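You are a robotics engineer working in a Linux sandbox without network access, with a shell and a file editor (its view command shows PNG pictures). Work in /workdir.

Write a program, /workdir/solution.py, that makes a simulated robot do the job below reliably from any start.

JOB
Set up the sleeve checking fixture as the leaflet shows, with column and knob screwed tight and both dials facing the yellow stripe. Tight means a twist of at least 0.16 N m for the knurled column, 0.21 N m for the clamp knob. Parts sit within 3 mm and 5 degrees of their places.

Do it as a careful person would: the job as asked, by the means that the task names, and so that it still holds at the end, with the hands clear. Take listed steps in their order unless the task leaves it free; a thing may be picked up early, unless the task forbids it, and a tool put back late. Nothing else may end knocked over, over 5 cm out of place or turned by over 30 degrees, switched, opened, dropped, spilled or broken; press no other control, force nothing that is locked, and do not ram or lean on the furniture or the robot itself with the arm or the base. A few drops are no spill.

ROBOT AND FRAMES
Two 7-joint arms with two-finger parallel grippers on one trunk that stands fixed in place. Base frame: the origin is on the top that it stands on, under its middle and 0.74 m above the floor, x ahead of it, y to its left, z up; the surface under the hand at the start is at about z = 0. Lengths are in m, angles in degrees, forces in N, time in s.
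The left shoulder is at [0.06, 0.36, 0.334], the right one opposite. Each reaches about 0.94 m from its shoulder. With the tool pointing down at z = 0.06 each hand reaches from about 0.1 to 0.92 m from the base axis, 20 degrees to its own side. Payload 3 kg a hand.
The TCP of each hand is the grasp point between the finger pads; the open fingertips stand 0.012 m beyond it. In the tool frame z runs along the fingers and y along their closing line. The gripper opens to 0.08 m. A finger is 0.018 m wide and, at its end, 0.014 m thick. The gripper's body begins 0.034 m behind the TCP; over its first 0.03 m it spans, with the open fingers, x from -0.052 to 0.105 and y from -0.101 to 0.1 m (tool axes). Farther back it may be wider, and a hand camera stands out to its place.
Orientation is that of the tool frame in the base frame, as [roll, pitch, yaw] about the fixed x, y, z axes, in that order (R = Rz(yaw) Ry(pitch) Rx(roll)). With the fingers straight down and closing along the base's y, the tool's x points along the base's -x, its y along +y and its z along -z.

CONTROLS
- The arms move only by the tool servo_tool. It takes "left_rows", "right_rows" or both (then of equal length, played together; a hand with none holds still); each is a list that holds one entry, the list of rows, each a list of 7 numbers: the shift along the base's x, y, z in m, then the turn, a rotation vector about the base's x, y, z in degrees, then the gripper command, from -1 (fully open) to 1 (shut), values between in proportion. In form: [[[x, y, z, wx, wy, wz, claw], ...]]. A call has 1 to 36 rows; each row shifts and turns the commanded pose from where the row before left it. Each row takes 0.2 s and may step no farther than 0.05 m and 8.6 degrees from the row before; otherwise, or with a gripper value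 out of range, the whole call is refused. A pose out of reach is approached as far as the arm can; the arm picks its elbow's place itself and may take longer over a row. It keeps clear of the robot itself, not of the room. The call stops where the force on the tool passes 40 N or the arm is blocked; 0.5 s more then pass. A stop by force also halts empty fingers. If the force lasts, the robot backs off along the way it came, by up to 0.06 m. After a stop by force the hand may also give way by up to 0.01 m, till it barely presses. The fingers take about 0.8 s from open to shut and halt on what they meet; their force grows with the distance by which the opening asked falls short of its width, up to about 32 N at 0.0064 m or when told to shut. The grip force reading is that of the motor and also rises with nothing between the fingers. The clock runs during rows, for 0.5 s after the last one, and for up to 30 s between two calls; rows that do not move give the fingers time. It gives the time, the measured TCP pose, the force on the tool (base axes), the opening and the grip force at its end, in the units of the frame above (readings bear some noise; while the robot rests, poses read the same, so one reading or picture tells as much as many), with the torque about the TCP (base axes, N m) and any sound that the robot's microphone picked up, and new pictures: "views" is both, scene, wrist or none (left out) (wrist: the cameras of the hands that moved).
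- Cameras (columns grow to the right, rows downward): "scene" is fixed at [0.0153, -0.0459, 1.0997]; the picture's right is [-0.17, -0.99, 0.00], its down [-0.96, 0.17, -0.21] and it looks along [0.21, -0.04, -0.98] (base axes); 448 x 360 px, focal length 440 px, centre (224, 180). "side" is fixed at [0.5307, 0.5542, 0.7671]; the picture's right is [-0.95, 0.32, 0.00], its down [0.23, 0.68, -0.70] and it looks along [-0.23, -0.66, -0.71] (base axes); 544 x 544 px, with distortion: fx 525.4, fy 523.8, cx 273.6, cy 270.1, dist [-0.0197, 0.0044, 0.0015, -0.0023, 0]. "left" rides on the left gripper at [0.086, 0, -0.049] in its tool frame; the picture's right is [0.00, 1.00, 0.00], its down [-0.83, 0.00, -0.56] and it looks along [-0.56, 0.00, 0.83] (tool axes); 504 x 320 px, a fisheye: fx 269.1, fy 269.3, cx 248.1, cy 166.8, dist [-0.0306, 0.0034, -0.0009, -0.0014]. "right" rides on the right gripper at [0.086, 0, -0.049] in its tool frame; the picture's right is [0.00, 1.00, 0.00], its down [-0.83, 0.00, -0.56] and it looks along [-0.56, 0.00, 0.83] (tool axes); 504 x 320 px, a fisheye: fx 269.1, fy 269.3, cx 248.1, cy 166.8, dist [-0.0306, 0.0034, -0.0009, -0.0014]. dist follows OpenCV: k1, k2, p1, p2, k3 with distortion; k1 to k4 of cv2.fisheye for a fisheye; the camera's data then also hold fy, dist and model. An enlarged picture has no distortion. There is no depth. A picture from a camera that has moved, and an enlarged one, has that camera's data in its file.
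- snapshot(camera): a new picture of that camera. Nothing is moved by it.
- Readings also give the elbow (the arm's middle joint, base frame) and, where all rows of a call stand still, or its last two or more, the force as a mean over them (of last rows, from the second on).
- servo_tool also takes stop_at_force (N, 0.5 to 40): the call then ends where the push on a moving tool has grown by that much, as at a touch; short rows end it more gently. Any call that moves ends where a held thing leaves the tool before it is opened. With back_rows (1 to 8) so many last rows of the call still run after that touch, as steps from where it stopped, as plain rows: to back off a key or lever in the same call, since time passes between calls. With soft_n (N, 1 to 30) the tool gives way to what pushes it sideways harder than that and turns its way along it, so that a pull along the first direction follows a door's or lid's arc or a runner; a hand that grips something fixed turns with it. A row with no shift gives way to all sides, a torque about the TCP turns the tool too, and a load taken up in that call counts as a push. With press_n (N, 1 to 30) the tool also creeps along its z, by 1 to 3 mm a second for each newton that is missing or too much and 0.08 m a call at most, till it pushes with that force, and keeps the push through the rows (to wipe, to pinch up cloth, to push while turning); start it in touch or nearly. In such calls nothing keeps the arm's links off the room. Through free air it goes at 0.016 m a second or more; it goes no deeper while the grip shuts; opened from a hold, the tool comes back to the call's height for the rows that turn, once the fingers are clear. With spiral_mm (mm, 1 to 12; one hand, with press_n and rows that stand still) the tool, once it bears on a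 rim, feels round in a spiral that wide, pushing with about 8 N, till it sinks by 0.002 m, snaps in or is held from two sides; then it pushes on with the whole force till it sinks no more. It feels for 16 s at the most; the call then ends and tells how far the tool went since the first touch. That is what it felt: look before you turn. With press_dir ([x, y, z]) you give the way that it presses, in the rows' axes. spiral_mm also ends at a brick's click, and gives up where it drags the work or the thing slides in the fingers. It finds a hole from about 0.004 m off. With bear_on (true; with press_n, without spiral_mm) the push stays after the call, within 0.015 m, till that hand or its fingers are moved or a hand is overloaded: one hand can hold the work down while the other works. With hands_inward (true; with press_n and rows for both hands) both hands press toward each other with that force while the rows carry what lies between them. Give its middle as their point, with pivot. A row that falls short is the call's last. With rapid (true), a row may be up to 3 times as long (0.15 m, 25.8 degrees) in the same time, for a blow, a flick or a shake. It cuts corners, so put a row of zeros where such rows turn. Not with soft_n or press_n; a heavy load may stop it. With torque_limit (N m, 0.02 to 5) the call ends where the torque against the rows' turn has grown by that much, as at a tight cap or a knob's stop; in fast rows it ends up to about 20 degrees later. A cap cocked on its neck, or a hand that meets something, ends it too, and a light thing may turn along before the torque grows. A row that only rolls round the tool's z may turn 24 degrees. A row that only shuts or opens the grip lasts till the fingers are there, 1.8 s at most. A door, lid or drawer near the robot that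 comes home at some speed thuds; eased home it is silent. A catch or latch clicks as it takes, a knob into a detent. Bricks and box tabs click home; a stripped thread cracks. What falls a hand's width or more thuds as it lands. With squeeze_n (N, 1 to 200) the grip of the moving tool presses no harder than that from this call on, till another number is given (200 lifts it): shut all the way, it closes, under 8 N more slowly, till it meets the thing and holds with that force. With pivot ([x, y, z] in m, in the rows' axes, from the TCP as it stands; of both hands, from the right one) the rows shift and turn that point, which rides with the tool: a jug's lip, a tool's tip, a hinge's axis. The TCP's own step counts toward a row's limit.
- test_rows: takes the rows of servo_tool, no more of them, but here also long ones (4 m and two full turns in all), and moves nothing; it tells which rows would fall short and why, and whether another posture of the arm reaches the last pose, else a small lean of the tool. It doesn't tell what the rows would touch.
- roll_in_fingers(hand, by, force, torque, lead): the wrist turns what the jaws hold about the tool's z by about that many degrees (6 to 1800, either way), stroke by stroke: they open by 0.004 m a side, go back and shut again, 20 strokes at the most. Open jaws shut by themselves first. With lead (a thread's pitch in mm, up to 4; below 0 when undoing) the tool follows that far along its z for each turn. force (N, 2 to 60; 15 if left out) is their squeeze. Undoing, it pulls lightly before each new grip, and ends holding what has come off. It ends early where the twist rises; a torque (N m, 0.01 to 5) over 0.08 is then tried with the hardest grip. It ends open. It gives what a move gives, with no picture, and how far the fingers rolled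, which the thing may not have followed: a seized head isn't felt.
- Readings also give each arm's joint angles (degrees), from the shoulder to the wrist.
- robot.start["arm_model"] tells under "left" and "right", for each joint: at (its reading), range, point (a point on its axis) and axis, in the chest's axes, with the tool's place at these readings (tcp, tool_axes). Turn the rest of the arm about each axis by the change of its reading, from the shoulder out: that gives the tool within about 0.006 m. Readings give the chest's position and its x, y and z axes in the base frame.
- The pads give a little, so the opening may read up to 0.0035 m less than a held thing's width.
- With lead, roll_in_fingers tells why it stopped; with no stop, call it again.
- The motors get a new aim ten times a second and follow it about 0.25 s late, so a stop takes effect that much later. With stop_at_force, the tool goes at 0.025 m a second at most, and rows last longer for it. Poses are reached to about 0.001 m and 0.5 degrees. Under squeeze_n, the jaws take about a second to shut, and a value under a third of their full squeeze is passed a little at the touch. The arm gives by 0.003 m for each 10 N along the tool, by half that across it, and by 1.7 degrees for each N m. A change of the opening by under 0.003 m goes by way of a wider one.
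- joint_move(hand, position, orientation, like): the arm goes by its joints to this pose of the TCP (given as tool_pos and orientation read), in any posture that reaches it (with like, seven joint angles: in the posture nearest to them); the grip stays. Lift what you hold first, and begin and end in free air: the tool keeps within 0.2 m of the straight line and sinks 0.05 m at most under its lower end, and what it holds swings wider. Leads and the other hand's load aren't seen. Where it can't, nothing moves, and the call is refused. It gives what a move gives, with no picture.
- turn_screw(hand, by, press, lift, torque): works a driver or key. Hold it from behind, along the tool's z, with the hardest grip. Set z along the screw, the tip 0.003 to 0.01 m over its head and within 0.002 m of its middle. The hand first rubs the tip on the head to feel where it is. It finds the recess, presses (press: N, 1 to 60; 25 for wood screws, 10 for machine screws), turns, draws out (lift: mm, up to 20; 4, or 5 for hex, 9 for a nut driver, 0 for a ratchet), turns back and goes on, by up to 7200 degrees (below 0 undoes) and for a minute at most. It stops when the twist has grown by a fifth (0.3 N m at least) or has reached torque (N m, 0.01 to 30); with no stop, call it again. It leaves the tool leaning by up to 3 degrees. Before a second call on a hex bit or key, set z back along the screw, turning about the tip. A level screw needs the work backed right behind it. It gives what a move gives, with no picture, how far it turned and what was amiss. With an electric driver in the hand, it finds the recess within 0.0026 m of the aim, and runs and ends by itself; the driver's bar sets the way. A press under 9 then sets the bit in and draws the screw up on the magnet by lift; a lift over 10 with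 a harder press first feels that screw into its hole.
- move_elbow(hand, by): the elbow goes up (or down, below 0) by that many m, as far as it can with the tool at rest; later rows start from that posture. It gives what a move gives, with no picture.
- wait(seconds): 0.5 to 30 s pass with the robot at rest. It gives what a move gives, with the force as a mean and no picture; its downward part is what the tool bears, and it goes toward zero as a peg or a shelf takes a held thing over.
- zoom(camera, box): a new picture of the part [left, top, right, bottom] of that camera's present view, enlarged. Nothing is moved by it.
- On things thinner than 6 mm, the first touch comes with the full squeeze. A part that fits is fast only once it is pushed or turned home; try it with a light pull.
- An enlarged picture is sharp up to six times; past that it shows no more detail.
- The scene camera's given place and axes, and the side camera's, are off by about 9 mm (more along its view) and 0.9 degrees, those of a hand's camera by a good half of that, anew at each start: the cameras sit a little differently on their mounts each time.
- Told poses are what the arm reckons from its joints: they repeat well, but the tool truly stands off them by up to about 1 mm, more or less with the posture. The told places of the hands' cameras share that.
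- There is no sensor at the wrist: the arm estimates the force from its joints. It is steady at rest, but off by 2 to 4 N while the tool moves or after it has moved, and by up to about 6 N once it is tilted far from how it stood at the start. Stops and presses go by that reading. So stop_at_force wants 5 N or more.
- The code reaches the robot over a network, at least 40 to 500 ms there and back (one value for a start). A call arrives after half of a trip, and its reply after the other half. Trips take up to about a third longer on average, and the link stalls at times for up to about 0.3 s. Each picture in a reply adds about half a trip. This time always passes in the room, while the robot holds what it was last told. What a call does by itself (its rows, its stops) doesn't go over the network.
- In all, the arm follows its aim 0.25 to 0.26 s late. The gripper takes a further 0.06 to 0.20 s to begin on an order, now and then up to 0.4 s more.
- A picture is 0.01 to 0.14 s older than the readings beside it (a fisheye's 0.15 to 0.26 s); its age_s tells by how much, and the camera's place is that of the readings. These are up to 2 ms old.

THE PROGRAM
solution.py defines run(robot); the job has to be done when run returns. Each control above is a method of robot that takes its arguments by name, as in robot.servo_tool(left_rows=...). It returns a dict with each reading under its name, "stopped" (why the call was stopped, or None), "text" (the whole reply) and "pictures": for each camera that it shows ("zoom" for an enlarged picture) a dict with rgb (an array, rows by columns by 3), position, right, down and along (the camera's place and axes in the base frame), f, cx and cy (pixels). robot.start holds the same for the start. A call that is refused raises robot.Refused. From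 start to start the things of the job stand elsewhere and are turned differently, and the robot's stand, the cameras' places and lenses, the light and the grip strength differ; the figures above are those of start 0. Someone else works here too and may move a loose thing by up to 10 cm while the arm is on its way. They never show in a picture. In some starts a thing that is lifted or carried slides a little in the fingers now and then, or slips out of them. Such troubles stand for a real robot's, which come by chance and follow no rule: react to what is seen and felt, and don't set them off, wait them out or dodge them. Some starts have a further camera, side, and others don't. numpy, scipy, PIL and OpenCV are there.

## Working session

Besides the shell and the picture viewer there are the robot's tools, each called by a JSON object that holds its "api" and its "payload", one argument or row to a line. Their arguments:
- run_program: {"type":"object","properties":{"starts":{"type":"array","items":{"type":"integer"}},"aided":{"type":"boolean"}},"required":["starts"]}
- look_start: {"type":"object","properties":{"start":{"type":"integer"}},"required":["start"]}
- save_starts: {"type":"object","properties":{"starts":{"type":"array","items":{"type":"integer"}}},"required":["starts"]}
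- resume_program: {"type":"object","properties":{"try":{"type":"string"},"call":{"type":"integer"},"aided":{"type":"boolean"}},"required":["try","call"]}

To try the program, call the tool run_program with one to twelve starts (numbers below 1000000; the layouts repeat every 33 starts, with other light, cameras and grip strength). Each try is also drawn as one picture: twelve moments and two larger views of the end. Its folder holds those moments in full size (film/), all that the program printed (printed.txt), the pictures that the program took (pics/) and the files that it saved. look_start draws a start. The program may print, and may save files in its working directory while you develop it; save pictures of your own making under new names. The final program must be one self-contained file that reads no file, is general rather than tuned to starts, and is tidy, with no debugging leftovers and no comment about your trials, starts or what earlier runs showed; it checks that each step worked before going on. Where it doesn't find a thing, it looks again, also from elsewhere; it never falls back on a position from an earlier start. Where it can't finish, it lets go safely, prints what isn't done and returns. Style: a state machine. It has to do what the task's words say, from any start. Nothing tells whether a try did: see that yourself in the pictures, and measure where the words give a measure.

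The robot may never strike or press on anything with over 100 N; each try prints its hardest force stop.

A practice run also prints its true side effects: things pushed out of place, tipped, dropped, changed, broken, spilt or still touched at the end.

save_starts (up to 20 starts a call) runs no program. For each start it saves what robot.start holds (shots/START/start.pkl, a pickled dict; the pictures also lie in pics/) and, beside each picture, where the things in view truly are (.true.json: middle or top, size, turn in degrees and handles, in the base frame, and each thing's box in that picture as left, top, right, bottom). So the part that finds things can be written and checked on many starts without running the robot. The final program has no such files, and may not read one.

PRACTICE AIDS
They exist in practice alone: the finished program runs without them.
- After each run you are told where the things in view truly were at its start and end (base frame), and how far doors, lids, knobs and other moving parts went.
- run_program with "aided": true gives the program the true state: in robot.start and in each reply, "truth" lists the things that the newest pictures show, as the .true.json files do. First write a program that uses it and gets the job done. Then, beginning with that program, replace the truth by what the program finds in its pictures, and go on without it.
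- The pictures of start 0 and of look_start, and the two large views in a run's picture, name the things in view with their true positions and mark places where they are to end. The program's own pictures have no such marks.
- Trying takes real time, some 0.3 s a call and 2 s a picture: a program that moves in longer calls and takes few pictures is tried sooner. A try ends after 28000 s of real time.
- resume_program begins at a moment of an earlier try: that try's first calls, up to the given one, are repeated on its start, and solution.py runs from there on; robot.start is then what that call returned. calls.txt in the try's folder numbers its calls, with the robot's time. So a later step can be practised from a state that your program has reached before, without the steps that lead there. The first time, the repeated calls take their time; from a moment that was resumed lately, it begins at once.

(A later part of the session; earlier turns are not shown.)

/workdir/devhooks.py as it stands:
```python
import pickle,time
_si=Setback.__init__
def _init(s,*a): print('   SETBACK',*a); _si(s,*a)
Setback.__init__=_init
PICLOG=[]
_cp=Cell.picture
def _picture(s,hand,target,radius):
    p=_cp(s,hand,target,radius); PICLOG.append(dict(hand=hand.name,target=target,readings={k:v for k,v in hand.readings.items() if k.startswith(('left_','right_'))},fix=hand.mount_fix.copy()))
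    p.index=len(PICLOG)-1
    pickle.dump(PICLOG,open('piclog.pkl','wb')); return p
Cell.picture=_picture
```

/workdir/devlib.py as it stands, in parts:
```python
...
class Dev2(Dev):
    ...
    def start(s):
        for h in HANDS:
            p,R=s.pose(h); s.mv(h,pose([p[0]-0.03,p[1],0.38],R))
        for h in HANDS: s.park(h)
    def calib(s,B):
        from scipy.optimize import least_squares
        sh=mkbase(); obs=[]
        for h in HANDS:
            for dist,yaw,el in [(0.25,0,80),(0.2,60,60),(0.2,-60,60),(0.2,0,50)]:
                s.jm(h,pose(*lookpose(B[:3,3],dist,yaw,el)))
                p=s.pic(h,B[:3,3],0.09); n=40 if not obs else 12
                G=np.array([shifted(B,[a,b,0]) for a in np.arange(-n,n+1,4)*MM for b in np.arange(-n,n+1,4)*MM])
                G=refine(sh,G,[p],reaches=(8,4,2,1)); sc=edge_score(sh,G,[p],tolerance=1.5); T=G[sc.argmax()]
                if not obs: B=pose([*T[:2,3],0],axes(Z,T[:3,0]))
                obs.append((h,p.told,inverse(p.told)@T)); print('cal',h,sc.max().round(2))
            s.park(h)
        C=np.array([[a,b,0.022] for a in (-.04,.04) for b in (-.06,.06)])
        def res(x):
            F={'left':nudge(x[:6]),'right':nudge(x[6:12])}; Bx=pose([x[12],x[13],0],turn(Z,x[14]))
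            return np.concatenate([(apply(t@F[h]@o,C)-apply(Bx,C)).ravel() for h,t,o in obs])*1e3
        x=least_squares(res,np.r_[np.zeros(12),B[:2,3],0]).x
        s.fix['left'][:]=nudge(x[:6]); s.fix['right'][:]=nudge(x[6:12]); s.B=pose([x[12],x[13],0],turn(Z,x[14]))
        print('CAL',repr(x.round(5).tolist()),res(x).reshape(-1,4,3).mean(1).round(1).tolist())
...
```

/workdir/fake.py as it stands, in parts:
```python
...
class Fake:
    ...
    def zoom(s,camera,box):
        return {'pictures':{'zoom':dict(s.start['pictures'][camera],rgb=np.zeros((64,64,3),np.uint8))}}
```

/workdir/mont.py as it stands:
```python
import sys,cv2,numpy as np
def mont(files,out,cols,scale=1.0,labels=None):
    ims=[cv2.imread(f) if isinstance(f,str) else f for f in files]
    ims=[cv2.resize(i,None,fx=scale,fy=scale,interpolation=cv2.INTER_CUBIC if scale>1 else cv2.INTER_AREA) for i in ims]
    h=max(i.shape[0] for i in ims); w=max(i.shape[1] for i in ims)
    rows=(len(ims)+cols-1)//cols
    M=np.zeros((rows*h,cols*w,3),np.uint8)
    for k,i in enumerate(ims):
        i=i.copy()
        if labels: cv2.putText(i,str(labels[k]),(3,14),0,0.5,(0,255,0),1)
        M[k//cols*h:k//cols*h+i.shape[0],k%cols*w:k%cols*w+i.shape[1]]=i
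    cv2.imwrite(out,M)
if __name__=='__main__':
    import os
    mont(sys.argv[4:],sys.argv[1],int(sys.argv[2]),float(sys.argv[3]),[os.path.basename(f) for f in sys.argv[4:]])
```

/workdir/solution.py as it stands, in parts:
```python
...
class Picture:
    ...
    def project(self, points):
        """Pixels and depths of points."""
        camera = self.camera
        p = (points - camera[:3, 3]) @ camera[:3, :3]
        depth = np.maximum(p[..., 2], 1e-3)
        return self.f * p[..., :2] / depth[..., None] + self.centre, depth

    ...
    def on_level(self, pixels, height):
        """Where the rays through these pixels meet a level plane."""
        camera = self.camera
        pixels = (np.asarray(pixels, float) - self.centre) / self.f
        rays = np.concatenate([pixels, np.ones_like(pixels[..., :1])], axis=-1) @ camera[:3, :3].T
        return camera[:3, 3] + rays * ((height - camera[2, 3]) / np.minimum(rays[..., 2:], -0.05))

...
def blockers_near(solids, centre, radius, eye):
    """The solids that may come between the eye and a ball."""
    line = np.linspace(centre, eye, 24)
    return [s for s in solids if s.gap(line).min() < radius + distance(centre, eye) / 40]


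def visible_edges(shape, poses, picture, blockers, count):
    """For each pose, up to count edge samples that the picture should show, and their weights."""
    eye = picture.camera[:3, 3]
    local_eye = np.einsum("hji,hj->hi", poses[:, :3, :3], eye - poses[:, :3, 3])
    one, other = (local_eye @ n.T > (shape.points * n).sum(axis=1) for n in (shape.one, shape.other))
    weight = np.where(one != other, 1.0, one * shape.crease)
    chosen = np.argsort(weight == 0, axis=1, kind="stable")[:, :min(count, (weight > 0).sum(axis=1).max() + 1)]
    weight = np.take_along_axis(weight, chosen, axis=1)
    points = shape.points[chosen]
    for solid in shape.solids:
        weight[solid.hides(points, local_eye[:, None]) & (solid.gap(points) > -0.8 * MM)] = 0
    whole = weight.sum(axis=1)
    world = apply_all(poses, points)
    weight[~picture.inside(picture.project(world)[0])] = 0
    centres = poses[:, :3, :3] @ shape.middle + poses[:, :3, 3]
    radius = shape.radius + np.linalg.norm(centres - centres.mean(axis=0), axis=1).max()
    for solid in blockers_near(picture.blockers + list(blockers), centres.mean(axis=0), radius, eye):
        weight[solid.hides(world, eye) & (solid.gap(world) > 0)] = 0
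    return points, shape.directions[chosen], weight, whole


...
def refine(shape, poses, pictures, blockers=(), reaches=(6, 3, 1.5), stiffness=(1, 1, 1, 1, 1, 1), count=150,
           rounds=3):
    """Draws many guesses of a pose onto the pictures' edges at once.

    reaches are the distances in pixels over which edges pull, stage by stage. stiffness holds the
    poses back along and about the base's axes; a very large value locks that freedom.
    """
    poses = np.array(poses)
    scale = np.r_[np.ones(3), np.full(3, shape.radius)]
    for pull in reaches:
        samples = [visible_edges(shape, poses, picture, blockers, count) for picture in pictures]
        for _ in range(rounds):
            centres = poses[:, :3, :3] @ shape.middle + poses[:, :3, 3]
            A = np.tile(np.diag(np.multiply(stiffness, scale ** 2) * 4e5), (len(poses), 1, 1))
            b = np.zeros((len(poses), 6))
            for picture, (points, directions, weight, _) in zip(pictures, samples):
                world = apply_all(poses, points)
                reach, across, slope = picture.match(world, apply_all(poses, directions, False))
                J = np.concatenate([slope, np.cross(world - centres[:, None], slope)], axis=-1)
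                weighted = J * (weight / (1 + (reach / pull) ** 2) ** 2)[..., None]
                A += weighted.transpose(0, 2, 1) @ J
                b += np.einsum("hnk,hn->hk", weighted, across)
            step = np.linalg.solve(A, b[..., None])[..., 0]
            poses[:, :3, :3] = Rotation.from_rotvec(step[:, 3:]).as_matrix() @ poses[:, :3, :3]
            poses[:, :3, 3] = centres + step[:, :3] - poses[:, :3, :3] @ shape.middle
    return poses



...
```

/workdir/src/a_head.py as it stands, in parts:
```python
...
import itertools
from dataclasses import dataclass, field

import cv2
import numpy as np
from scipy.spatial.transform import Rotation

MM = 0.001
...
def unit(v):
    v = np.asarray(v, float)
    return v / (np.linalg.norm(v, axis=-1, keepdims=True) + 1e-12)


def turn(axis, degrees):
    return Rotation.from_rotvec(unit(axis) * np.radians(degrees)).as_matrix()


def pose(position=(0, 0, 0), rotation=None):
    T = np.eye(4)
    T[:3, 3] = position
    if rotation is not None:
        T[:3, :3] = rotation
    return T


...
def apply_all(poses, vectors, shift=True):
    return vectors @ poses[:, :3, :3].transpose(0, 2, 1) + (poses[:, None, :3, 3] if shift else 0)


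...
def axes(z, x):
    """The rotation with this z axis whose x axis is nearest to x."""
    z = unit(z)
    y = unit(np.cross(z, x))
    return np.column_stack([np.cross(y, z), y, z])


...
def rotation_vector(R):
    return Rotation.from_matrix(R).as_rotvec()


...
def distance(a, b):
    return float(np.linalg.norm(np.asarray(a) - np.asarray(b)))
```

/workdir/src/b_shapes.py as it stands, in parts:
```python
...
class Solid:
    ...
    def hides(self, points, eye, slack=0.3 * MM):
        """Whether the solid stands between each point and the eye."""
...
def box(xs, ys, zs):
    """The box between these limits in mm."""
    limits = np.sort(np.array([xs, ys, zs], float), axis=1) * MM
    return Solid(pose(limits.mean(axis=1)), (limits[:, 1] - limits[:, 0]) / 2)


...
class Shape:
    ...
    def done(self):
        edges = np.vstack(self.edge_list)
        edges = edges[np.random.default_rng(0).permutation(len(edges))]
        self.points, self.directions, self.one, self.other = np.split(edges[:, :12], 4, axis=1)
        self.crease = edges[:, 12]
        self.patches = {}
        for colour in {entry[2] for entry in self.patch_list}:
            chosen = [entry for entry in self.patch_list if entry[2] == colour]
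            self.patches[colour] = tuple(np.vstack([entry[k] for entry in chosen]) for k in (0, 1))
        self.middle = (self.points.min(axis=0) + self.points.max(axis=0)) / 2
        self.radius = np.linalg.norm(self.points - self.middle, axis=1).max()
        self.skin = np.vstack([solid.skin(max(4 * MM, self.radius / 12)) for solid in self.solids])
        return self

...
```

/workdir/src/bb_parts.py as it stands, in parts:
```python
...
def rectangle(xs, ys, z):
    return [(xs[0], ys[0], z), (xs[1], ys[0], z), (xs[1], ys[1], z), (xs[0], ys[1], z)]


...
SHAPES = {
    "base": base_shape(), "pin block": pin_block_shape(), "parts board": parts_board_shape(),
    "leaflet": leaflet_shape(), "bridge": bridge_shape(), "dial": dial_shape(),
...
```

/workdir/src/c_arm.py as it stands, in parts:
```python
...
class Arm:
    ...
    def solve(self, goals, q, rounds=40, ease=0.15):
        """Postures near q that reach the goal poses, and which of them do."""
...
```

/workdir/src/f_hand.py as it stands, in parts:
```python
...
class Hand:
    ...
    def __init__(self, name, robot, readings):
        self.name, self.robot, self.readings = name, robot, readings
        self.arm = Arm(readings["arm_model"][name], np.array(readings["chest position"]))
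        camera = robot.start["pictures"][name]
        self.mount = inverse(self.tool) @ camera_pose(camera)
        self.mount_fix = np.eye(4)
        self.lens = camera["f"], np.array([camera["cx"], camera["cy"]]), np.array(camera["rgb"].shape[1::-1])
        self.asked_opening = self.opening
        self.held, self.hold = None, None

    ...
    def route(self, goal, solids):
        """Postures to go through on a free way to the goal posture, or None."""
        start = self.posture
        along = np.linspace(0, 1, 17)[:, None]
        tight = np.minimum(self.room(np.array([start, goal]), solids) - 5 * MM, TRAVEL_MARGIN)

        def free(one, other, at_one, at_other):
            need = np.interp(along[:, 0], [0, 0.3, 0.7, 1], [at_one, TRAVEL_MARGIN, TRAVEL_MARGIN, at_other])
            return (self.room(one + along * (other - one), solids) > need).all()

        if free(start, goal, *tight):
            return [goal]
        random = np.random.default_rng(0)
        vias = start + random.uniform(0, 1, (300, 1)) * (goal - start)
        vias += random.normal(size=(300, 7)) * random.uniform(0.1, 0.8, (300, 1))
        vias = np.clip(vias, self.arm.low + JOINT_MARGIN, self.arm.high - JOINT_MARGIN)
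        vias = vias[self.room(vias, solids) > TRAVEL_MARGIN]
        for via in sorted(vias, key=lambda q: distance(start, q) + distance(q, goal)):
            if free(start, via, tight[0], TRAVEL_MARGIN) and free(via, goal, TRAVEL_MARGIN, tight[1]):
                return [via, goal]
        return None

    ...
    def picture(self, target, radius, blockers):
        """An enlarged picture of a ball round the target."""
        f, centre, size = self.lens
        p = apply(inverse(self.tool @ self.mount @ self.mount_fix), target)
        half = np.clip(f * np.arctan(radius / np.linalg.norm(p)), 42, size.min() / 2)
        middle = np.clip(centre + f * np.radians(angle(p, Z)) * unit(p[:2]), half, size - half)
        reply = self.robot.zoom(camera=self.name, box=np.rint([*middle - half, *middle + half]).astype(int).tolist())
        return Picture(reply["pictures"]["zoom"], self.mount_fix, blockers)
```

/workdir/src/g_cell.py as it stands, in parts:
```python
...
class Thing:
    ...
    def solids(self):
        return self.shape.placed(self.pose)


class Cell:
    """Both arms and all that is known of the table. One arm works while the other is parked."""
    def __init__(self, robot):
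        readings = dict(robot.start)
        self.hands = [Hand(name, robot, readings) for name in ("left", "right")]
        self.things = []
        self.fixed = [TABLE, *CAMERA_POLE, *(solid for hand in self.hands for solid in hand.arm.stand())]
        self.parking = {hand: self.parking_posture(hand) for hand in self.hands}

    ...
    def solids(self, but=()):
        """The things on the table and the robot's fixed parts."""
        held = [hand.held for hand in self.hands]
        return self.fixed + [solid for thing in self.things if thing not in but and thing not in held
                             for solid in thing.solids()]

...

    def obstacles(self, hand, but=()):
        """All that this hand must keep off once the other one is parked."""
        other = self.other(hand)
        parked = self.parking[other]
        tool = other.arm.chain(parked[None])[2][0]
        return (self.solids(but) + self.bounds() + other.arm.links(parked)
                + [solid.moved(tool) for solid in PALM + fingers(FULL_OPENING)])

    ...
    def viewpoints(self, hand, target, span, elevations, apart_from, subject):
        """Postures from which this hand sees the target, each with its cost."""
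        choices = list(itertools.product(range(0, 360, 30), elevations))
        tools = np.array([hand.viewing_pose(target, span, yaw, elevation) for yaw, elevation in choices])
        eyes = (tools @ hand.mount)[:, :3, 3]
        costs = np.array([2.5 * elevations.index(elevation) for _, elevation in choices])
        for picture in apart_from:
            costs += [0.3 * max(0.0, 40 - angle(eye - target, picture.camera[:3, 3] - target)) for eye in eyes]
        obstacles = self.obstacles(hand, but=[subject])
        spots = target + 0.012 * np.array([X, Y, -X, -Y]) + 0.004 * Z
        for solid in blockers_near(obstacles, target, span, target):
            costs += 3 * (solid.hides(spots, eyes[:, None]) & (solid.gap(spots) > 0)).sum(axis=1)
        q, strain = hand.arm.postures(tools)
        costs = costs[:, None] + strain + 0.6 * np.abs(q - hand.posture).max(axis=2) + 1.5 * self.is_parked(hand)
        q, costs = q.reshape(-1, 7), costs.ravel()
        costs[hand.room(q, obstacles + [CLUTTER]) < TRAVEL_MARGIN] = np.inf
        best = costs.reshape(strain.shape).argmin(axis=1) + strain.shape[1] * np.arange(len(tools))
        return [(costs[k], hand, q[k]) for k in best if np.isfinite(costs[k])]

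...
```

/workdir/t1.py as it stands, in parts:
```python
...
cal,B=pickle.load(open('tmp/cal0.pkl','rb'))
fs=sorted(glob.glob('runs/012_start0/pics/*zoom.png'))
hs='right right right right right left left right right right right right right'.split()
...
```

View /workdir/tmp/m.png

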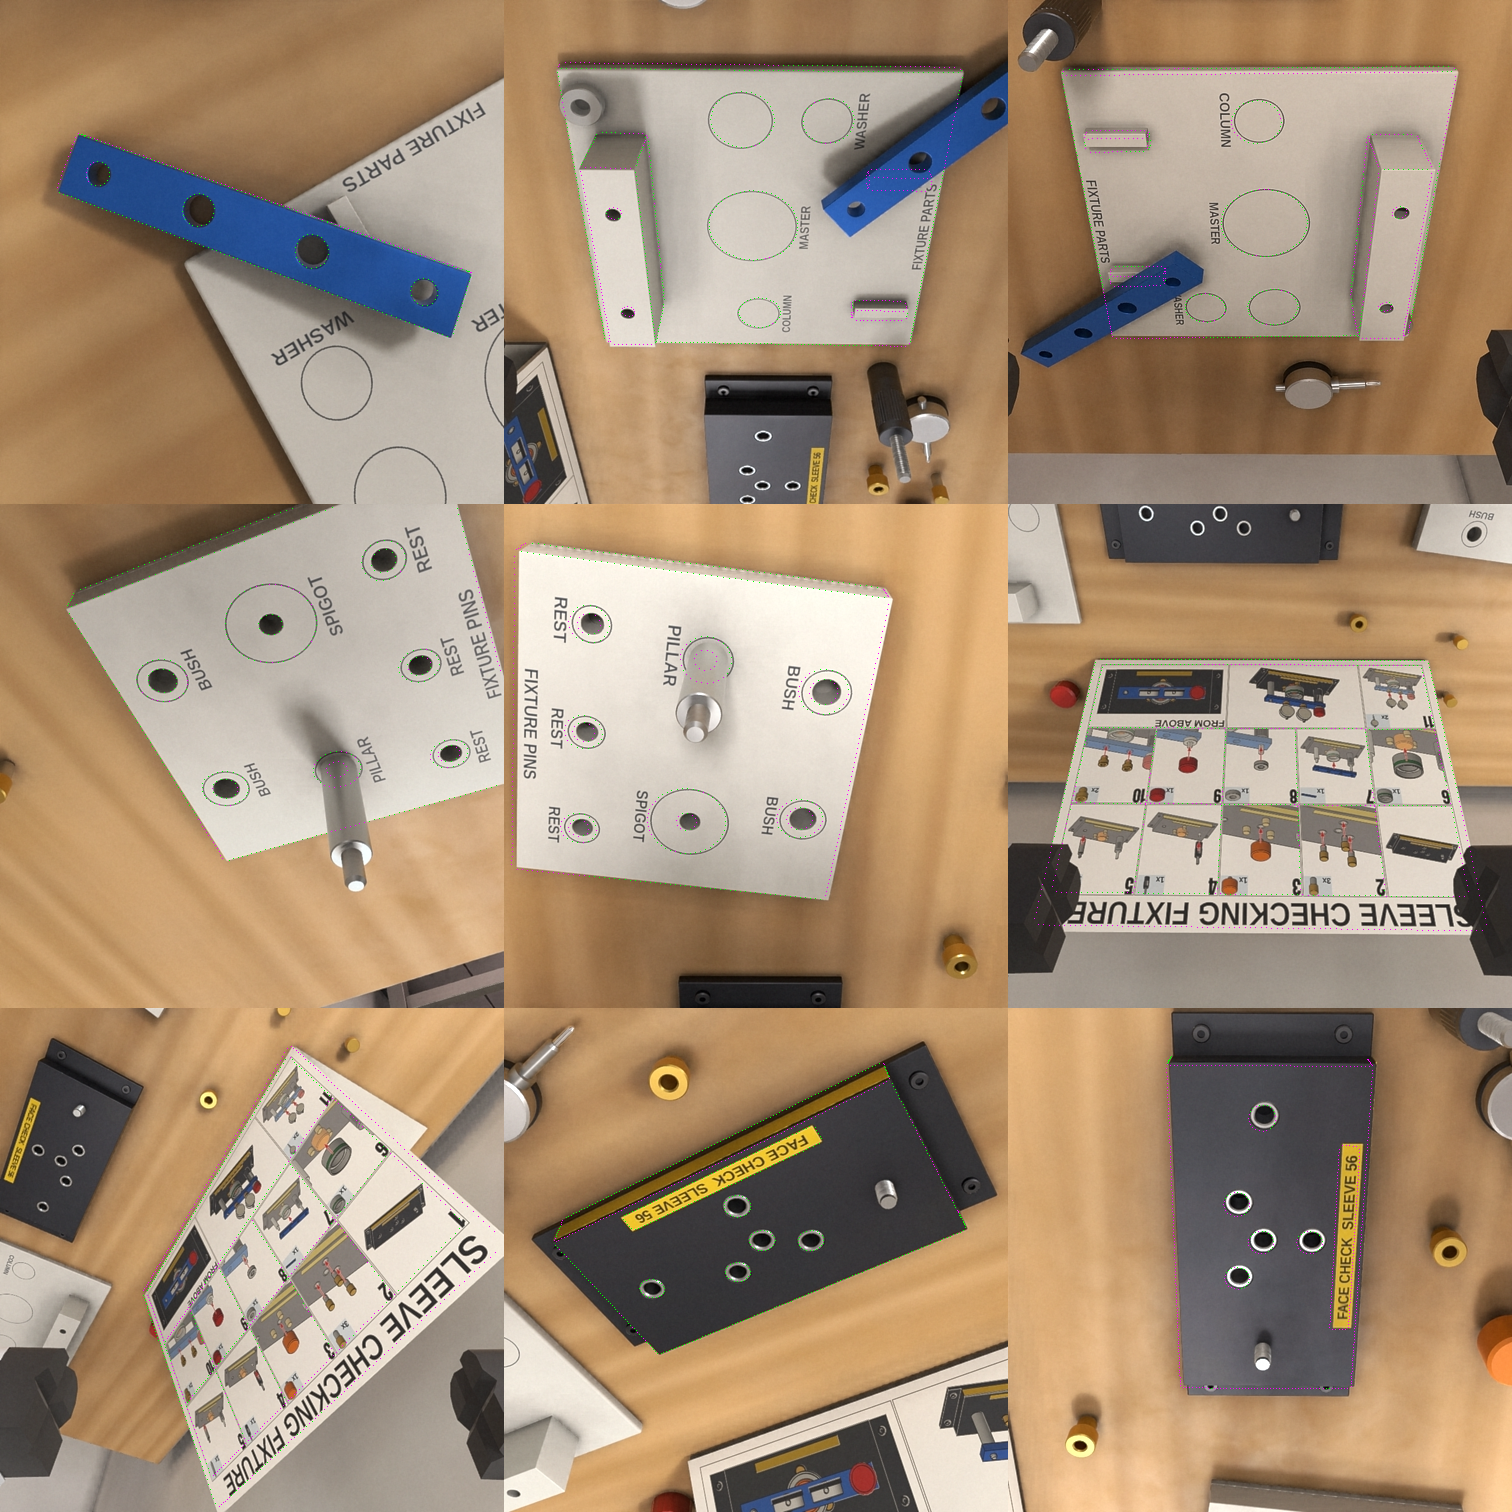

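```bash
cd /workdir && cat > src/d_vision.py <<'E'


# ---------------------------------------------------------------- pictures

DIRECTIONS = 8
WOOD, PALE, DARK, BRASS, ORANGE, RED, BLUE, GREEN, GLARE = range(9)
COLOURS = {"wood": [WOOD], "pale": [PALE], "dark": [DARK], "grey": [PALE, DARK], "brass": [BRASS],
           "orange": [ORANGE], "red": [RED], "blue": [BLUE], "green": [GREEN]}


def camera_pose(data):
    return pose(data["position"], axes(data["along"], data["right"]))


def tints(rgb):
    """Red over green, green over blue, and brightness, as logarithms."""
    r, g, b = cv2.split(np.log(cv2.GaussianBlur(rgb.astype(np.float32), (0, 0), 1.2) + 8))
    return cv2.merge([r - g, g - b, (r + g + b) / 3])


@dataclass
class Calibration:
    """How a camera truly sits on its mount, and how the table's wood looks to it."""
    mount_fix: np.ndarray = field(default_factory=lambda: np.eye(4))
    wood: np.ndarray = field(default_factory=lambda: np.array([0.28, 0.35, 4.7]))

    def learn_wood(self, pictures):
        samples = np.vstack([tints(picture.rgb)[::8, ::8].reshape(-1, 3) for picture in pictures])
        for window in (0.16, 0.1, 0.07):
            like_wood = samples[(np.abs(samples - self.wood)[:, :2] < window).all(axis=1)]
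            if len(like_wood) > 500:
                self.wood = np.median(like_wood, axis=0)


class Picture:
    """An enlarged picture of a hand camera. Its blockers are the parts of the robot at that moment."""

    def __init__(self, data, calibration, blockers=()):
        self.rgb = np.asarray(data["rgb"])
        self.f, self.centre = data["f"], np.array([data["cx"], data["cy"]]) - 0.5
        self.size = np.array(self.rgb.shape[1::-1])
        self.told, self.calibration, self.blockers = camera_pose(data), calibration, list(blockers)
        self.find_edges()

    @property
    def camera(self):
        return self.told @ self.calibration.mount_fix

    @property
    def eye(self):
        return self.camera[:3, 3]

    @cached_property
    def colours(self):
        """The colour class of each pixel, judged against the wood."""
        u, v, light = cv2.split(tints(self.rgb) - self.calibration.wood.astype(np.float32))
        rules = [((u < -0.5) & (v < -0.55), BLUE), ((u > 0.28) & (v < 0.2), RED), ((u < -0.33) & (v > -0.17), GREEN),
                 ((v > 0.16) & (u - 0.2 * v > 0.11), ORANGE), (v - np.maximum(u, -0.1) > 0.15, BRASS),
                 (self.rgb.max(axis=2) > 250, GLARE), (u + v > -0.24, WOOD), (light < -0.25, DARK)]
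        return np.select(*zip(*rules), PALE).astype(np.uint8)

    def project(self, points):
        """Pixels and depths of points."""
        camera = self.camera
        p = (points - camera[:3, 3]) @ camera[:3, :3]
        depth = np.maximum(p[..., 2], 1e-3)
        return self.f * p[..., :2] / depth[..., None] + self.centre, depth

    def inside(self, pixels, border=3):
        return ((pixels >= border) & (pixels <= self.size - 1 - border)).all(axis=-1)

    def index(self, pixels):
        at = np.clip(np.rint(pixels), 0, self.size - 1).astype(int)
        return at[..., 1], at[..., 0]

    def on_level(self, pixels, height):
        """Where the rays through these pixels meet a level plane."""
        flat = (np.asarray(pixels, float) - self.centre) / self.f
        rays = np.concatenate([flat, np.ones_like(flat[..., :1])], axis=-1) @ self.camera[:3, :3].T
        return self.eye + rays * ((height - self.eye[2]) / np.minimum(rays[..., 2:], -0.05))

    def shows(self, points, blockers=()):
        """Which points lie in the picture with nothing in front of them."""
        shown = self.inside(self.project(points)[0])
        if shown.any():
            near = points[shown]
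            centre = near.mean(axis=0)
            radius = np.linalg.norm(near - centre, axis=1).max()
            hidden = np.zeros(len(near), bool)
            for solid in in_the_way([*self.blockers, *blockers], centre, radius, self.eye):
                hidden |= solid.hides(near, self.eye) & (solid.gap(near) > 0)
            shown[shown] = ~hidden
        return shown

    def find_edges(self):
        """Finds thin edges and tables, for each pixel and direction, the nearest of them."""
        r, g, b = cv2.split(cv2.GaussianBlur(self.rgb.astype(np.float32), (0, 0), 1.1))
        channels = cv2.merge([(r + g + b) / 3, 1.3 * (r - g), g - b])
        light = cv2.GaussianBlur(channels[..., 0], (0, 0), 7) + 25
        dx, dy = (cv2.Sobel(channels, cv2.CV_32F, i, 1 - i, scale=1 / 8) for i in (1, 0))
        xx, yy, xy = (dx * dx).sum(axis=2), (dy * dy).sum(axis=2), (dx * dy).sum(axis=2)
        across = 0.5 * np.arctan2(2 * xy, xx - yy)
        strength = np.sqrt((xx + yy + np.hypot(xx - yy, 2 * xy)) / 2) / light
        cols, rows = np.meshgrid(*(np.arange(n, dtype=np.float32) for n in self.size))
        c, s = np.cos(across), np.sin(across)
        before, after = (cv2.remap(strength, cols + k * c, rows + k * s, cv2.INTER_LINEAR) for k in (-1, 1))
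        ridge = (strength >= before) & (strength > after) & (strength > max(0.009, 3.2 * np.median(strength)))
        _, labels, stats, _ = cv2.connectedComponentsWithStats(ridge.astype(np.uint8))
        ridge &= stats[labels, cv2.CC_STAT_AREA] >= 5
        offset = 0.5 * (before - after)[ridge] / (before + after - 2 * strength)[ridge]
        self.edge_normals = np.column_stack([c[ridge], s[ridge]])
        self.edges = np.column_stack([cols[ridge], rows[ridge]]) + offset[:, None] * self.edge_normals
        self.edge_table = np.vstack([[-1e4, -1e4], self.edges])
        self.nearest = np.zeros((DIRECTIONS, *ridge.shape), np.uint16)
        for k in range(DIRECTIONS):
            alike = ridge & (np.cos(2 * (across - k * np.pi / DIRECTIONS)) > 0.68)
            if alike.any():
                _, labels = cv2.distanceTransformWithLabels((~alike).astype(np.uint8), cv2.DIST_L2, 3,
                                                            labelType=cv2.DIST_LABEL_PIXEL)
                self.nearest[k] = np.r_[0, np.flatnonzero(alike[ridge]) + 1][labels]

    def match(self, points, directions):
        """For model edges, in m: how far the nearest like edge is, its offset across, and that offset's direction."""
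        R = self.camera[:3, :3]
        pixels, depth = self.project(points)
        flat = (pixels - self.centre) / self.f
        d = directions @ R
        normal = unit((d[..., :2] - flat * d[..., 2:])[..., ::-1] * [-1, 1])
        k = np.rint(np.arctan2(normal[..., 1], normal[..., 0]) * DIRECTIONS / np.pi).astype(int) % DIRECTIONS
        miss = self.edge_table[self.nearest[(k, *self.index(pixels))]] - pixels
        across = (miss * normal).sum(axis=-1)
        away = np.maximum(np.abs(across), np.linalg.norm(miss, axis=-1) - 0.7)
        slope = np.concatenate([normal, -(normal * flat).sum(axis=-1, keepdims=True)], axis=-1)
        return away * depth / self.f, across * depth / self.f, slope @ R.T


def in_the_way(solids, centre, radius, eye):
    """The solids that may come between the eye and a ball."""
    if not solids:
        return []
    line = np.linspace(centre, eye, 16)
    reach = np.linspace(radius, 0, 16) + distance(centre, eye) / 30
    middles = np.array([solid.pose[:3, 3] for solid in solids])
    sizes = np.linalg.norm([solid.half for solid in solids], axis=1)
    close = (np.linalg.norm(middles[:, None] - line, axis=2) < reach + sizes[:, None]).any(axis=1)
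    return [solid for solid, near in zip(solids, close) if near and (solid.gap(line) < reach).any()]


# ---------------------------------------------------------------- fitting shapes to pictures

EDGE_ERROR = 0.14 * MM
VIEW_ERROR = 1.0 * MM
FREE = (20, 20, 8, 30, 30, 30)
LEVEL = (20, 20, 0.02, 0.01, 0.01, 30)


class Fit:
    """Draws many guesses of a shape's pose onto the pictures' edges at once.

    spread tells how far the truth may lie from a guess, in mm and degrees along and about the axes
    of frame. Each picture may be off as a whole by a little; that shift is fitted too.
    """

    def __init__(self, shape, guesses, pictures, blockers=(), spread=FREE, frame=np.eye(3), samples=120):
        self.shape, self.pictures, self.blockers, self.samples = shape, list(pictures), list(blockers), samples
        self.guesses = np.array(guesses)
        self.poses = self.guesses.copy()
        self.shifts = np.zeros((len(self.poses), len(self.pictures), 3))
        spread = np.r_[np.multiply(spread[:3], MM), np.radians(spread[3:])]
        both = np.kron(np.eye(2), frame)
        self.trust = both @ np.diag(spread ** -2.0) @ both.T

    def middles(self, poses):
        return poses[:, :3, :3] @ self.shape.middle + poses[:, :3, 3]

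    def as_seen(self, k):
        poses = self.poses.copy()
        poses[:, :3, 3] += self.shifts[:, k]
        return poses

    def local_eye(self, k):
        return np.einsum("hji,hj->hi", self.poses[:, :3, :3], self.pictures[k].eye - self.poses[:, :3, 3])

    def edges_in(self, k, count):
        """Edge samples that picture k should show of each pose, and their weights; all of them would sum to 1."""
        shape, eye = self.shape, self.local_eye(k)
        one, other = (eye @ n.T > (shape.points * n).sum(axis=1) for n in (shape.one, shape.other))
        weight = np.where(one != other, 1.0, one * shape.crease)
        chosen = np.argsort(weight == 0, axis=1, kind="stable")[:, :min(count, (weight > 0).sum(axis=1).max() + 1)]
        weight, points = np.take_along_axis(weight, chosen, axis=1), shape.points[chosen]
        weight[shape.hides_own(points, eye[:, None])] = 0
        weight /= weight.sum(axis=1, keepdims=True) + 1e-9
        return points, shape.directions[chosen], weight * self.pictures[k].shows(apply_all(self.as_seen(k), points),
                                                                                 self.blockers)

    def match(self, k, points, directions):
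        world = apply_all(self.as_seen(k), points)
        return world, *self.pictures[k].match(world, apply_all(self.poses, directions, False))

    def pixel_size(self, k):
        return np.linalg.norm(self.middles(self.poses) - self.pictures[k].eye, axis=1)[:, None] / self.pictures[k].f

    def refine(self, *reaches):
        """reaches are the distances in mm over which edges pull, stage by stage."""
        for reach in reaches:
            samples = [self.edges_in(k, self.samples) for k in range(len(self.pictures))]
            for _ in range(3):
                self.step(samples, reach * MM)
        return self

    def step(self, samples, reach):
        middles = self.middles(self.poses)
        back = np.hstack([self.middles(self.guesses) - middles,
                          rotation_vector(self.guesses[:, :3, :3] @ self.poses[:, :3, :3].transpose(0, 2, 1))])
        damping = np.diag(np.r_[np.ones(3), np.full(3, self.shape.radius ** 2)]) * 0.3 / reach ** 2
        A, b = np.tile(self.trust + damping, (len(middles), 1, 1)), back @ self.trust
        eliminated = []
        for k, (points, directions, weight) in enumerate(samples):
            world, away, across, slope = self.match(k, points, directions)
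            J = np.concatenate([slope, np.cross(world - middles[:, None], slope)], axis=-1)
            weight = weight / (1 + away ** 2 / (reach ** 2 + self.pixel_size(k) ** 2)) ** 2 / EDGE_ERROR ** 2
            H = (J * weight[..., None]).transpose(0, 2, 1) @ J
            g = np.einsum("hnk,hn->hk", J, weight * across)
            give = np.linalg.inv(H[:, :3, :3] + np.eye(3) / VIEW_ERROR ** 2)
            own = (give @ (g[:, :3] - self.shifts[:, k] / VIEW_ERROR ** 2)[..., None])[..., 0]
            A += H - H[:, :, :3] @ give @ H[:, :3]
            b += g - (H[:, :, :3] @ own[..., None])[..., 0]
            eliminated.append((own, give @ H[:, :3]))
        step = np.linalg.solve(A, b[..., None])
        for k, (own, coupling) in enumerate(eliminated):
            self.shifts[:, k] += own - (coupling @ step)[..., 0]
        self.poses[:, :3, :3] = Rotation.from_rotvec(step[:, 3:, 0]).as_matrix() @ self.poses[:, :3, :3]
        self.poses[:, :3, 3] = middles + step[:, :3, 0] - self.poses[:, :3, :3] @ self.shape.middle

    def edge_scores(self, slack=2.5 * MM):
        """For each pose: the share of its visible edges that is found, and how many whole views that rests on."""
        found, seen = np.zeros((2, len(self.poses)))
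        for k in range(len(self.pictures)):
            points, directions, weight = self.edges_in(k, 2 * self.samples)
            away = self.match(k, points, directions)[1]
            close = np.exp(-0.5 * away ** 2 / (self.pixel_size(k) ** 2 + (0.2 * MM) ** 2))
            found += (weight * close).sum(axis=1) / (1 + (np.linalg.norm(self.shifts[:, k], axis=1) / slack) ** 4)
            seen += weight.sum(axis=1)
        return found / (seen + 0.1), seen

    def colour_scores(self):
        """For each pose: the share of its visible faces that has the right colour."""
        right, seen = np.full((2, len(self.poses)), 1e-3)
        for k, picture in enumerate(self.pictures):
            eye = self.local_eye(k)[:, None]
            for colour, (points, normals) in self.shape.patches.items():
                facing = (unit(eye - points) * normals).sum(axis=-1)
                local = np.broadcast_to(points, (len(eye), *points.shape))
                world = apply_all(self.as_seen(k), local)
                classes = picture.colours[picture.index(picture.project(world)[0])]
                weight = facing * ((facing > 0.3) & ~self.shape.hides_own(local, eye) & (classes != GLARE)
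                                   & picture.shows(world, self.blockers))
                right += (weight * np.isin(classes, COLOURS[colour])).sum(axis=1)
                seen += weight.sum(axis=1)
        return right / seen

    def scores(self, slack=2.5 * MM):
        return self.edge_scores(slack)[0] * np.minimum(1.0, 0.2 + self.colour_scores())

    def keep(self, count, slack=2.5 * MM):
        """Keeps the best poses, best first."""
        self.score = self.scores(slack)
        best = np.argsort(-self.score)[:count]
        self.guesses, self.poses, self.shifts, self.score = (
            values[best] for values in (self.guesses, self.poses, self.shifts, self.score))
        return self
E
python3 - <<'E'
s=open('src/a_head.py').read()
s=s.replace('from dataclasses import dataclass, field\n','from dataclasses import dataclass, field\nfrom functools import cached_property\n').replace('from scipy.spatial','from scipy.optimize import least_squares\nfrom scipy.spatial')
open('src/a_head.py','w').write(s)
s=open('src/b_shapes.py').read()
s=s.replace('''            self.patches[colour] = tuple(np.vstack([entry[k] for entry in chosen]) for k in (0, 1))
''','''            points, normals = (np.vstack([entry[k] for entry in chosen]) for k in (0, 1))
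            some = random.random(len(points)) < 120 / sum(len(entry[0]) for entry in self.patch_list)
            self.patches[colour] = points[some], normals[some]
''').replace('''        edges = np.vstack(self.edge_list)
        edges = edges[np.random.default_rng(0).permutation(len(edges))]
''','''        random = np.random.default_rng(0)
        edges = random.permutation(np.vstack(self.edge_list))
''')
s+='''
    def hides_own(self, points, eye):
        hidden = np.zeros(points.shape[:-1], bool)
        for solid in self.solids:
            hidden |= solid.hides(points, eye) & (solid.gap(points) > -0.8 * MM)
        return hidden
'''
open('src/b_shapes.py','w').write(s)
s=open('src/f_hand.py').read()
s=s.replace('self.mount_fix = np.eye(4)','self.calibration = Calibration()').replace('self.mount @ self.mount_fix','self.mount @ self.calibration.mount_fix').replace('["zoom"], self.mount_fix','["zoom"], self.calibration')
open('src/f_hand.py','w').write(s)
s=open('src/g_cell.py').read()
s=s.replace('blockers_near(obstacles, target, span, target)','obstacles').replace('picture.camera[:3, 3]','picture.eye')
open('src/g_cell.py','w').write(s)
s=open('devhooks.py').read()
s=s.replace('hand.mount_fix.copy()','hand.calibration.mount_fix.copy()')
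s='''import builtins
_LOG=open('log.txt','w')
def log(*a): builtins.print(*a,file=_LOG,flush=True)
'''+s.replace("print('   SETBACK'","log('   SETBACK'")
open('devhooks.py','w').write(s)
E
cat > src/h_find.py <<'E'


# ---------------------------------------------------------------- finding the base, the boards and the leaflet

FOOTPRINTS = {"base": ((-58, 50), (-128, 128)), "pin block": ((-92, 92), (-95, 95)),
              "parts board": ((-122, 122), (-120, 120)), "leaflet": ((-96, 52), (-210, 210))}
MAP_CELL = 6 * MM
MAP_POINTS = np.stack(np.meshgrid(np.arange(-0.1, 0.85, MAP_CELL), np.arange(-0.85, 0.85, MAP_CELL), [0.012],
                                  indexing="ij"), axis=-1)[:, :, 0]


def cover_map(pictures):
    """The table from above: 1 where something covers the wood, -1 where it is bare, 0 where it wasn't seen."""
    covered, seen = np.zeros((2, *MAP_POINTS.shape[:2]), np.float32)
    for picture in pictures:
        shown = picture.shows(MAP_POINTS)
        bare = picture.colours[picture.index(picture.project(MAP_POINTS)[0])] == WOOD
        covered += shown * np.where(bare, -1, 1)
        seen += shown
    return covered / np.maximum(seen, 1)


def footprint_guesses(kind, cover, count=8):
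    """Level poses at which the thing's footprint is covered and the wood round it is bare."""
    footprint = box(*FOOTPRINTS[kind], (-100, 100))
    ticks = np.arange(-45, 46) * MAP_CELL
    around = np.stack(np.meshgrid(ticks, ticks, [0], indexing="ij"), axis=-1)[:, :, 0]
    yaws = np.arange(0, 360, 8)
    responses = []
    for yaw in yaws:
        gap = footprint.gap(around @ turn(Z, yaw))
        within, without = (gap < 0) & (gap > -0.03), (gap >= 0) & (gap < 0.015)
        responses.append(cv2.filter2D(cover, -1, (within / within.sum() - without / without.sum()).astype(np.float32),
                                      borderType=cv2.BORDER_CONSTANT))
    best, best_yaw = np.max(responses, axis=0), yaws[np.argmax(responses, axis=0)]
    guesses = []
    for _ in range(count):
        at = np.unravel_index(best.argmax(), best.shape)
        T = pose(MAP_POINTS[at] * [1, 1, 0], turn(Z, best_yaw[at]))
        middle = footprint.pose[:3, 3]
        guesses += [T @ pose(middle, turn(Z, quarter)) @ pose(-middle) for quarter in (0, 90, 180, 270)]
        best[np.linalg.norm(MAP_POINTS - MAP_POINTS[at], axis=-1) < 0.02] = -np.inf
    return np.array(guesses)


def showing(pictures, shape, poses, share=0.15):
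    """The pictures that hold a fair part of the shape at any of these poses."""
    points = apply_all(np.array(poses), shape.points[:60])
    return [picture for picture in pictures if picture.inside(picture.project(points)[0]).mean(axis=1).max() > share]


def find_large(kind, pictures, blockers, slack=2.5 * MM):
    """The base, a board or the leaflet, or None."""
    shape = SHAPES[kind]
    guesses = footprint_guesses(kind, cover_map(pictures))
    fit = Fit(shape, guesses, showing(pictures, shape, guesses, 0.25), blockers, LEVEL, samples=150)
    fit.refine(12, 6, 3).keep(4, slack).refine(3, 1.5, 0.7).keep(1, slack)
    return fit.poses[0], fit.score[0]
E
cat > dv.py <<'E'
# offline helpers
import glob,json,os,sys,pickle,time
exec(''.join(open(f).read() for f in sorted(glob.glob('/workdir/src/*.py'))))
from mont import mont
def loadpic(f,cal=None,blockers=()):
    c=json.load(open(f[:-3]+'json')); c['rgb']=cv2.imread(f)[...,::-1].copy()
    if cal is None: cal=Calibration()
    if isinstance(cal,np.ndarray): cal=Calibration(cal)
    return Picture(c,cal,blockers)
def overlay(pic,items,scale=1.0,edges=False,blockers=(),text=None):
    im=cv2.resize(pic.rgb[...,::-1].copy(),None,fx=scale,fy=scale,interpolation=cv2.INTER_CUBIC)
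    if edges:
        for u in pic.edges:
            x,y=np.rint((u+0.5)*scale-0.5).astype(int)
            if 0<=x<im.shape[1] and 0<=y<im.shape[0]: im[y,x]=(255,255,0)
    for shape,T in items:
        f=Fit(shape,[T],[pic],blockers); p,d,w=f.edges_in(0,5000); W,away,_,_=f.match(0,p,d); u=pic.project(W)[0][0]
        for ui,wi,ri in zip(u,w[0],away[0]):
            x,y=np.rint((ui+0.5)*scale-0.5).astype(int)
            if wi>0: cv2.rectangle(im,(x,y),(x+(scale>1.4),y+(scale>1.4)),(0,255,0) if ri<0.3*MM+f.pixel_size(0)[0,0] else (255,0,255),-1)
    if text: cv2.putText(im,text,(3,32),0,0.5,(0,255,255),1)
    return im
PAL=np.array([(60,110,160),(200,200,200),(40,40,40),(0,220,220),(0,120,255),(0,0,200),(255,60,0),(0,200,0),(255,0,255)],np.uint8)
class Stub:
    def __init__(s,k): s.start=pickle.load(open(f'/workdir/shots/{k%33}/start.pkl','rb'))
def loadrun(d,n=None,usefix=True):
    """cell and pictures of a run that had devhooks"""
    k=int(d.split('start')[1]); c=Cell(Stub(k)); L=pickle.load(open(d+'/piclog.pkl','rb')); fs=sorted(glob.glob(d+'/pics/*zoom.png'),key=lambda f:int(os.path.basename(f).split('_')[0])); pics=[]
    H={h.name:h for h in c.hands}
    for i,(f,l) in enumerate(zip(fs,L)):
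        if usefix: H[l['hand']].calibration.mount_fix=l['fix']
        if n is not None and (i>=n if isinstance(n,int) else i not in n): continue
        c.hands[0].readings.update(l['readings']); p=loadpic(f,H[l['hand']].calibration,[s for h in c.hands for s in h.solids()]); p.hand=l['hand']; p.n=i; p.target=l['target']; p.tool=H[l['hand']].tool; pics.append(p)
    for h in c.hands:
        own=[loadpic0(f) for f,l in zip(fs[:21],L) if l['hand']==h.name]
        if own: h.calibration.learn_wood(own)
    return c,pics
class loadpic0:
    def __init__(s,f): s.rgb=cv2.imread(f)[...,::-1]
NAMES={'rest button':'button','centring spigot':'spigot','guide pillar':'pillar','master sleeve':'sleeve','gauge bridge':'bridge','thick washer':'washer','stem bush':'bush','dial gauge':'dial','knurled column':'column','clamp knob':'knob','fixture leaflet':'leaflet','gauge parts board':'parts board','pin block':'pin block'}
def truth(k):
    S={}
    for f in glob.glob(f'/workdir/shots/{k%33}/pics/*.true.json'):
        for t in json.load(open(f))['things']: S[(t['name'],tuple(t['centre']))]=dict(t,kind=NAMES[t['name']])
    return list(S.values())
E
cat > t2.py <<'E'
from dv import *
for k in (5,17,18,26):
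    c,P=loadrun(f'runs/013_start{k}'); print(k,[h.calibration.wood.round(2) for h in c.hands])
    for kind in FOOTPRINTS:
        t=time.time(); T,s=find_large(kind,P,c.fixed,20*MM); print('  ',kind,T[:3,3].round(3),np.degrees(rotation_vector(T[:3,:3]))[2].round(1),s.round(2),round(time.time()-t,1),[(t['centre'],t['yaw']) for t in truth(k) if t['kind']==kind])
    if k==18: mont([np.hstack([p.rgb[...,::-1],PAL[p.colours]]) for p in P[3:18]],'tmp/m.png',3,0.62)
E
python3 t2.py
```

```text
5 [array([0.29, 0.34, 4.65], dtype=float32), array([0.29, 0.34, 4.57], dtype=float32)]
   base [0.344 0.169 0.   ] -0.4 0.58 2.0 []
   pin block [0.339 0.452 0.   ] -0.1 0.43 1.3 [([0.34, 0.45, 0.01], -90.0)]
   parts board [ 0.35  -0.157 -0.   ] -6.2 0.5 1.4 []
   leaflet [0.616 0.194 0.   ] 0.3 0.35 0.9 [([0.613, 0.198, 0.133], -90.0)]
17 [array([0.27, 0.32, 4.89], dtype=float32), array([0.32, 0.36, 4.69], dtype=float32)]
   base [ 0.337 -0.127  0.   ] 0.1 0.54 2.1 []
   pin block [ 0.338  0.146 -0.   ] 0.0 0.6 1.4 [([0.34, 0.15, 0.01], -90.0)]
   parts board [ 0.344 -0.422  0.   ] -0.1 0.38 1.7 []
   leaflet [ 0.599 -0.101  0.   ] 0.6 0.4 0.9 [([0.604, -0.1, 0.133], -90.0)]
18 [array([0.3 , 0.34, 4.72], dtype=float32), array([0.24, 0.32, 4.45], dtype=float32)]
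   base [ 0.339  0.075 -0.   ] 0.1 0.83 2.3 []
   pin block [ 0.35  0.36 -0.  ] -3.2 0.67 1.3 []
   parts board [ 0.347 -0.221  0.   ] 0.1 0.59 1.6 [([0.345, -0.225, 0.024], -90.0)]
   leaflet [0.604 0.095 0.   ] 0.9 0.6 0.8 [([0.603, 0.09, 0.133], -90.0)]
26 [array([0.23, 0.34, 5.04], dtype=float32), array([0.29, 0.36, 4.77], dtype=float32)]
   base [ 0.29  -0.129 -0.   ] -0.4 0.57 2.4 []
   pin block [ 0.284  0.152 -0.   ] -3.9 0.54 1.3 []
   parts board [ 0.293 -0.455 -0.   ] 11.9 0.44 1.4 [([0.293, -0.454, 0.024], -77.0)]
   leaflet [ 0.306  0.037 -0.   ] -7.5 0.15 0.9 [([0.564, -0.13, 0.133], -90.0)]
```

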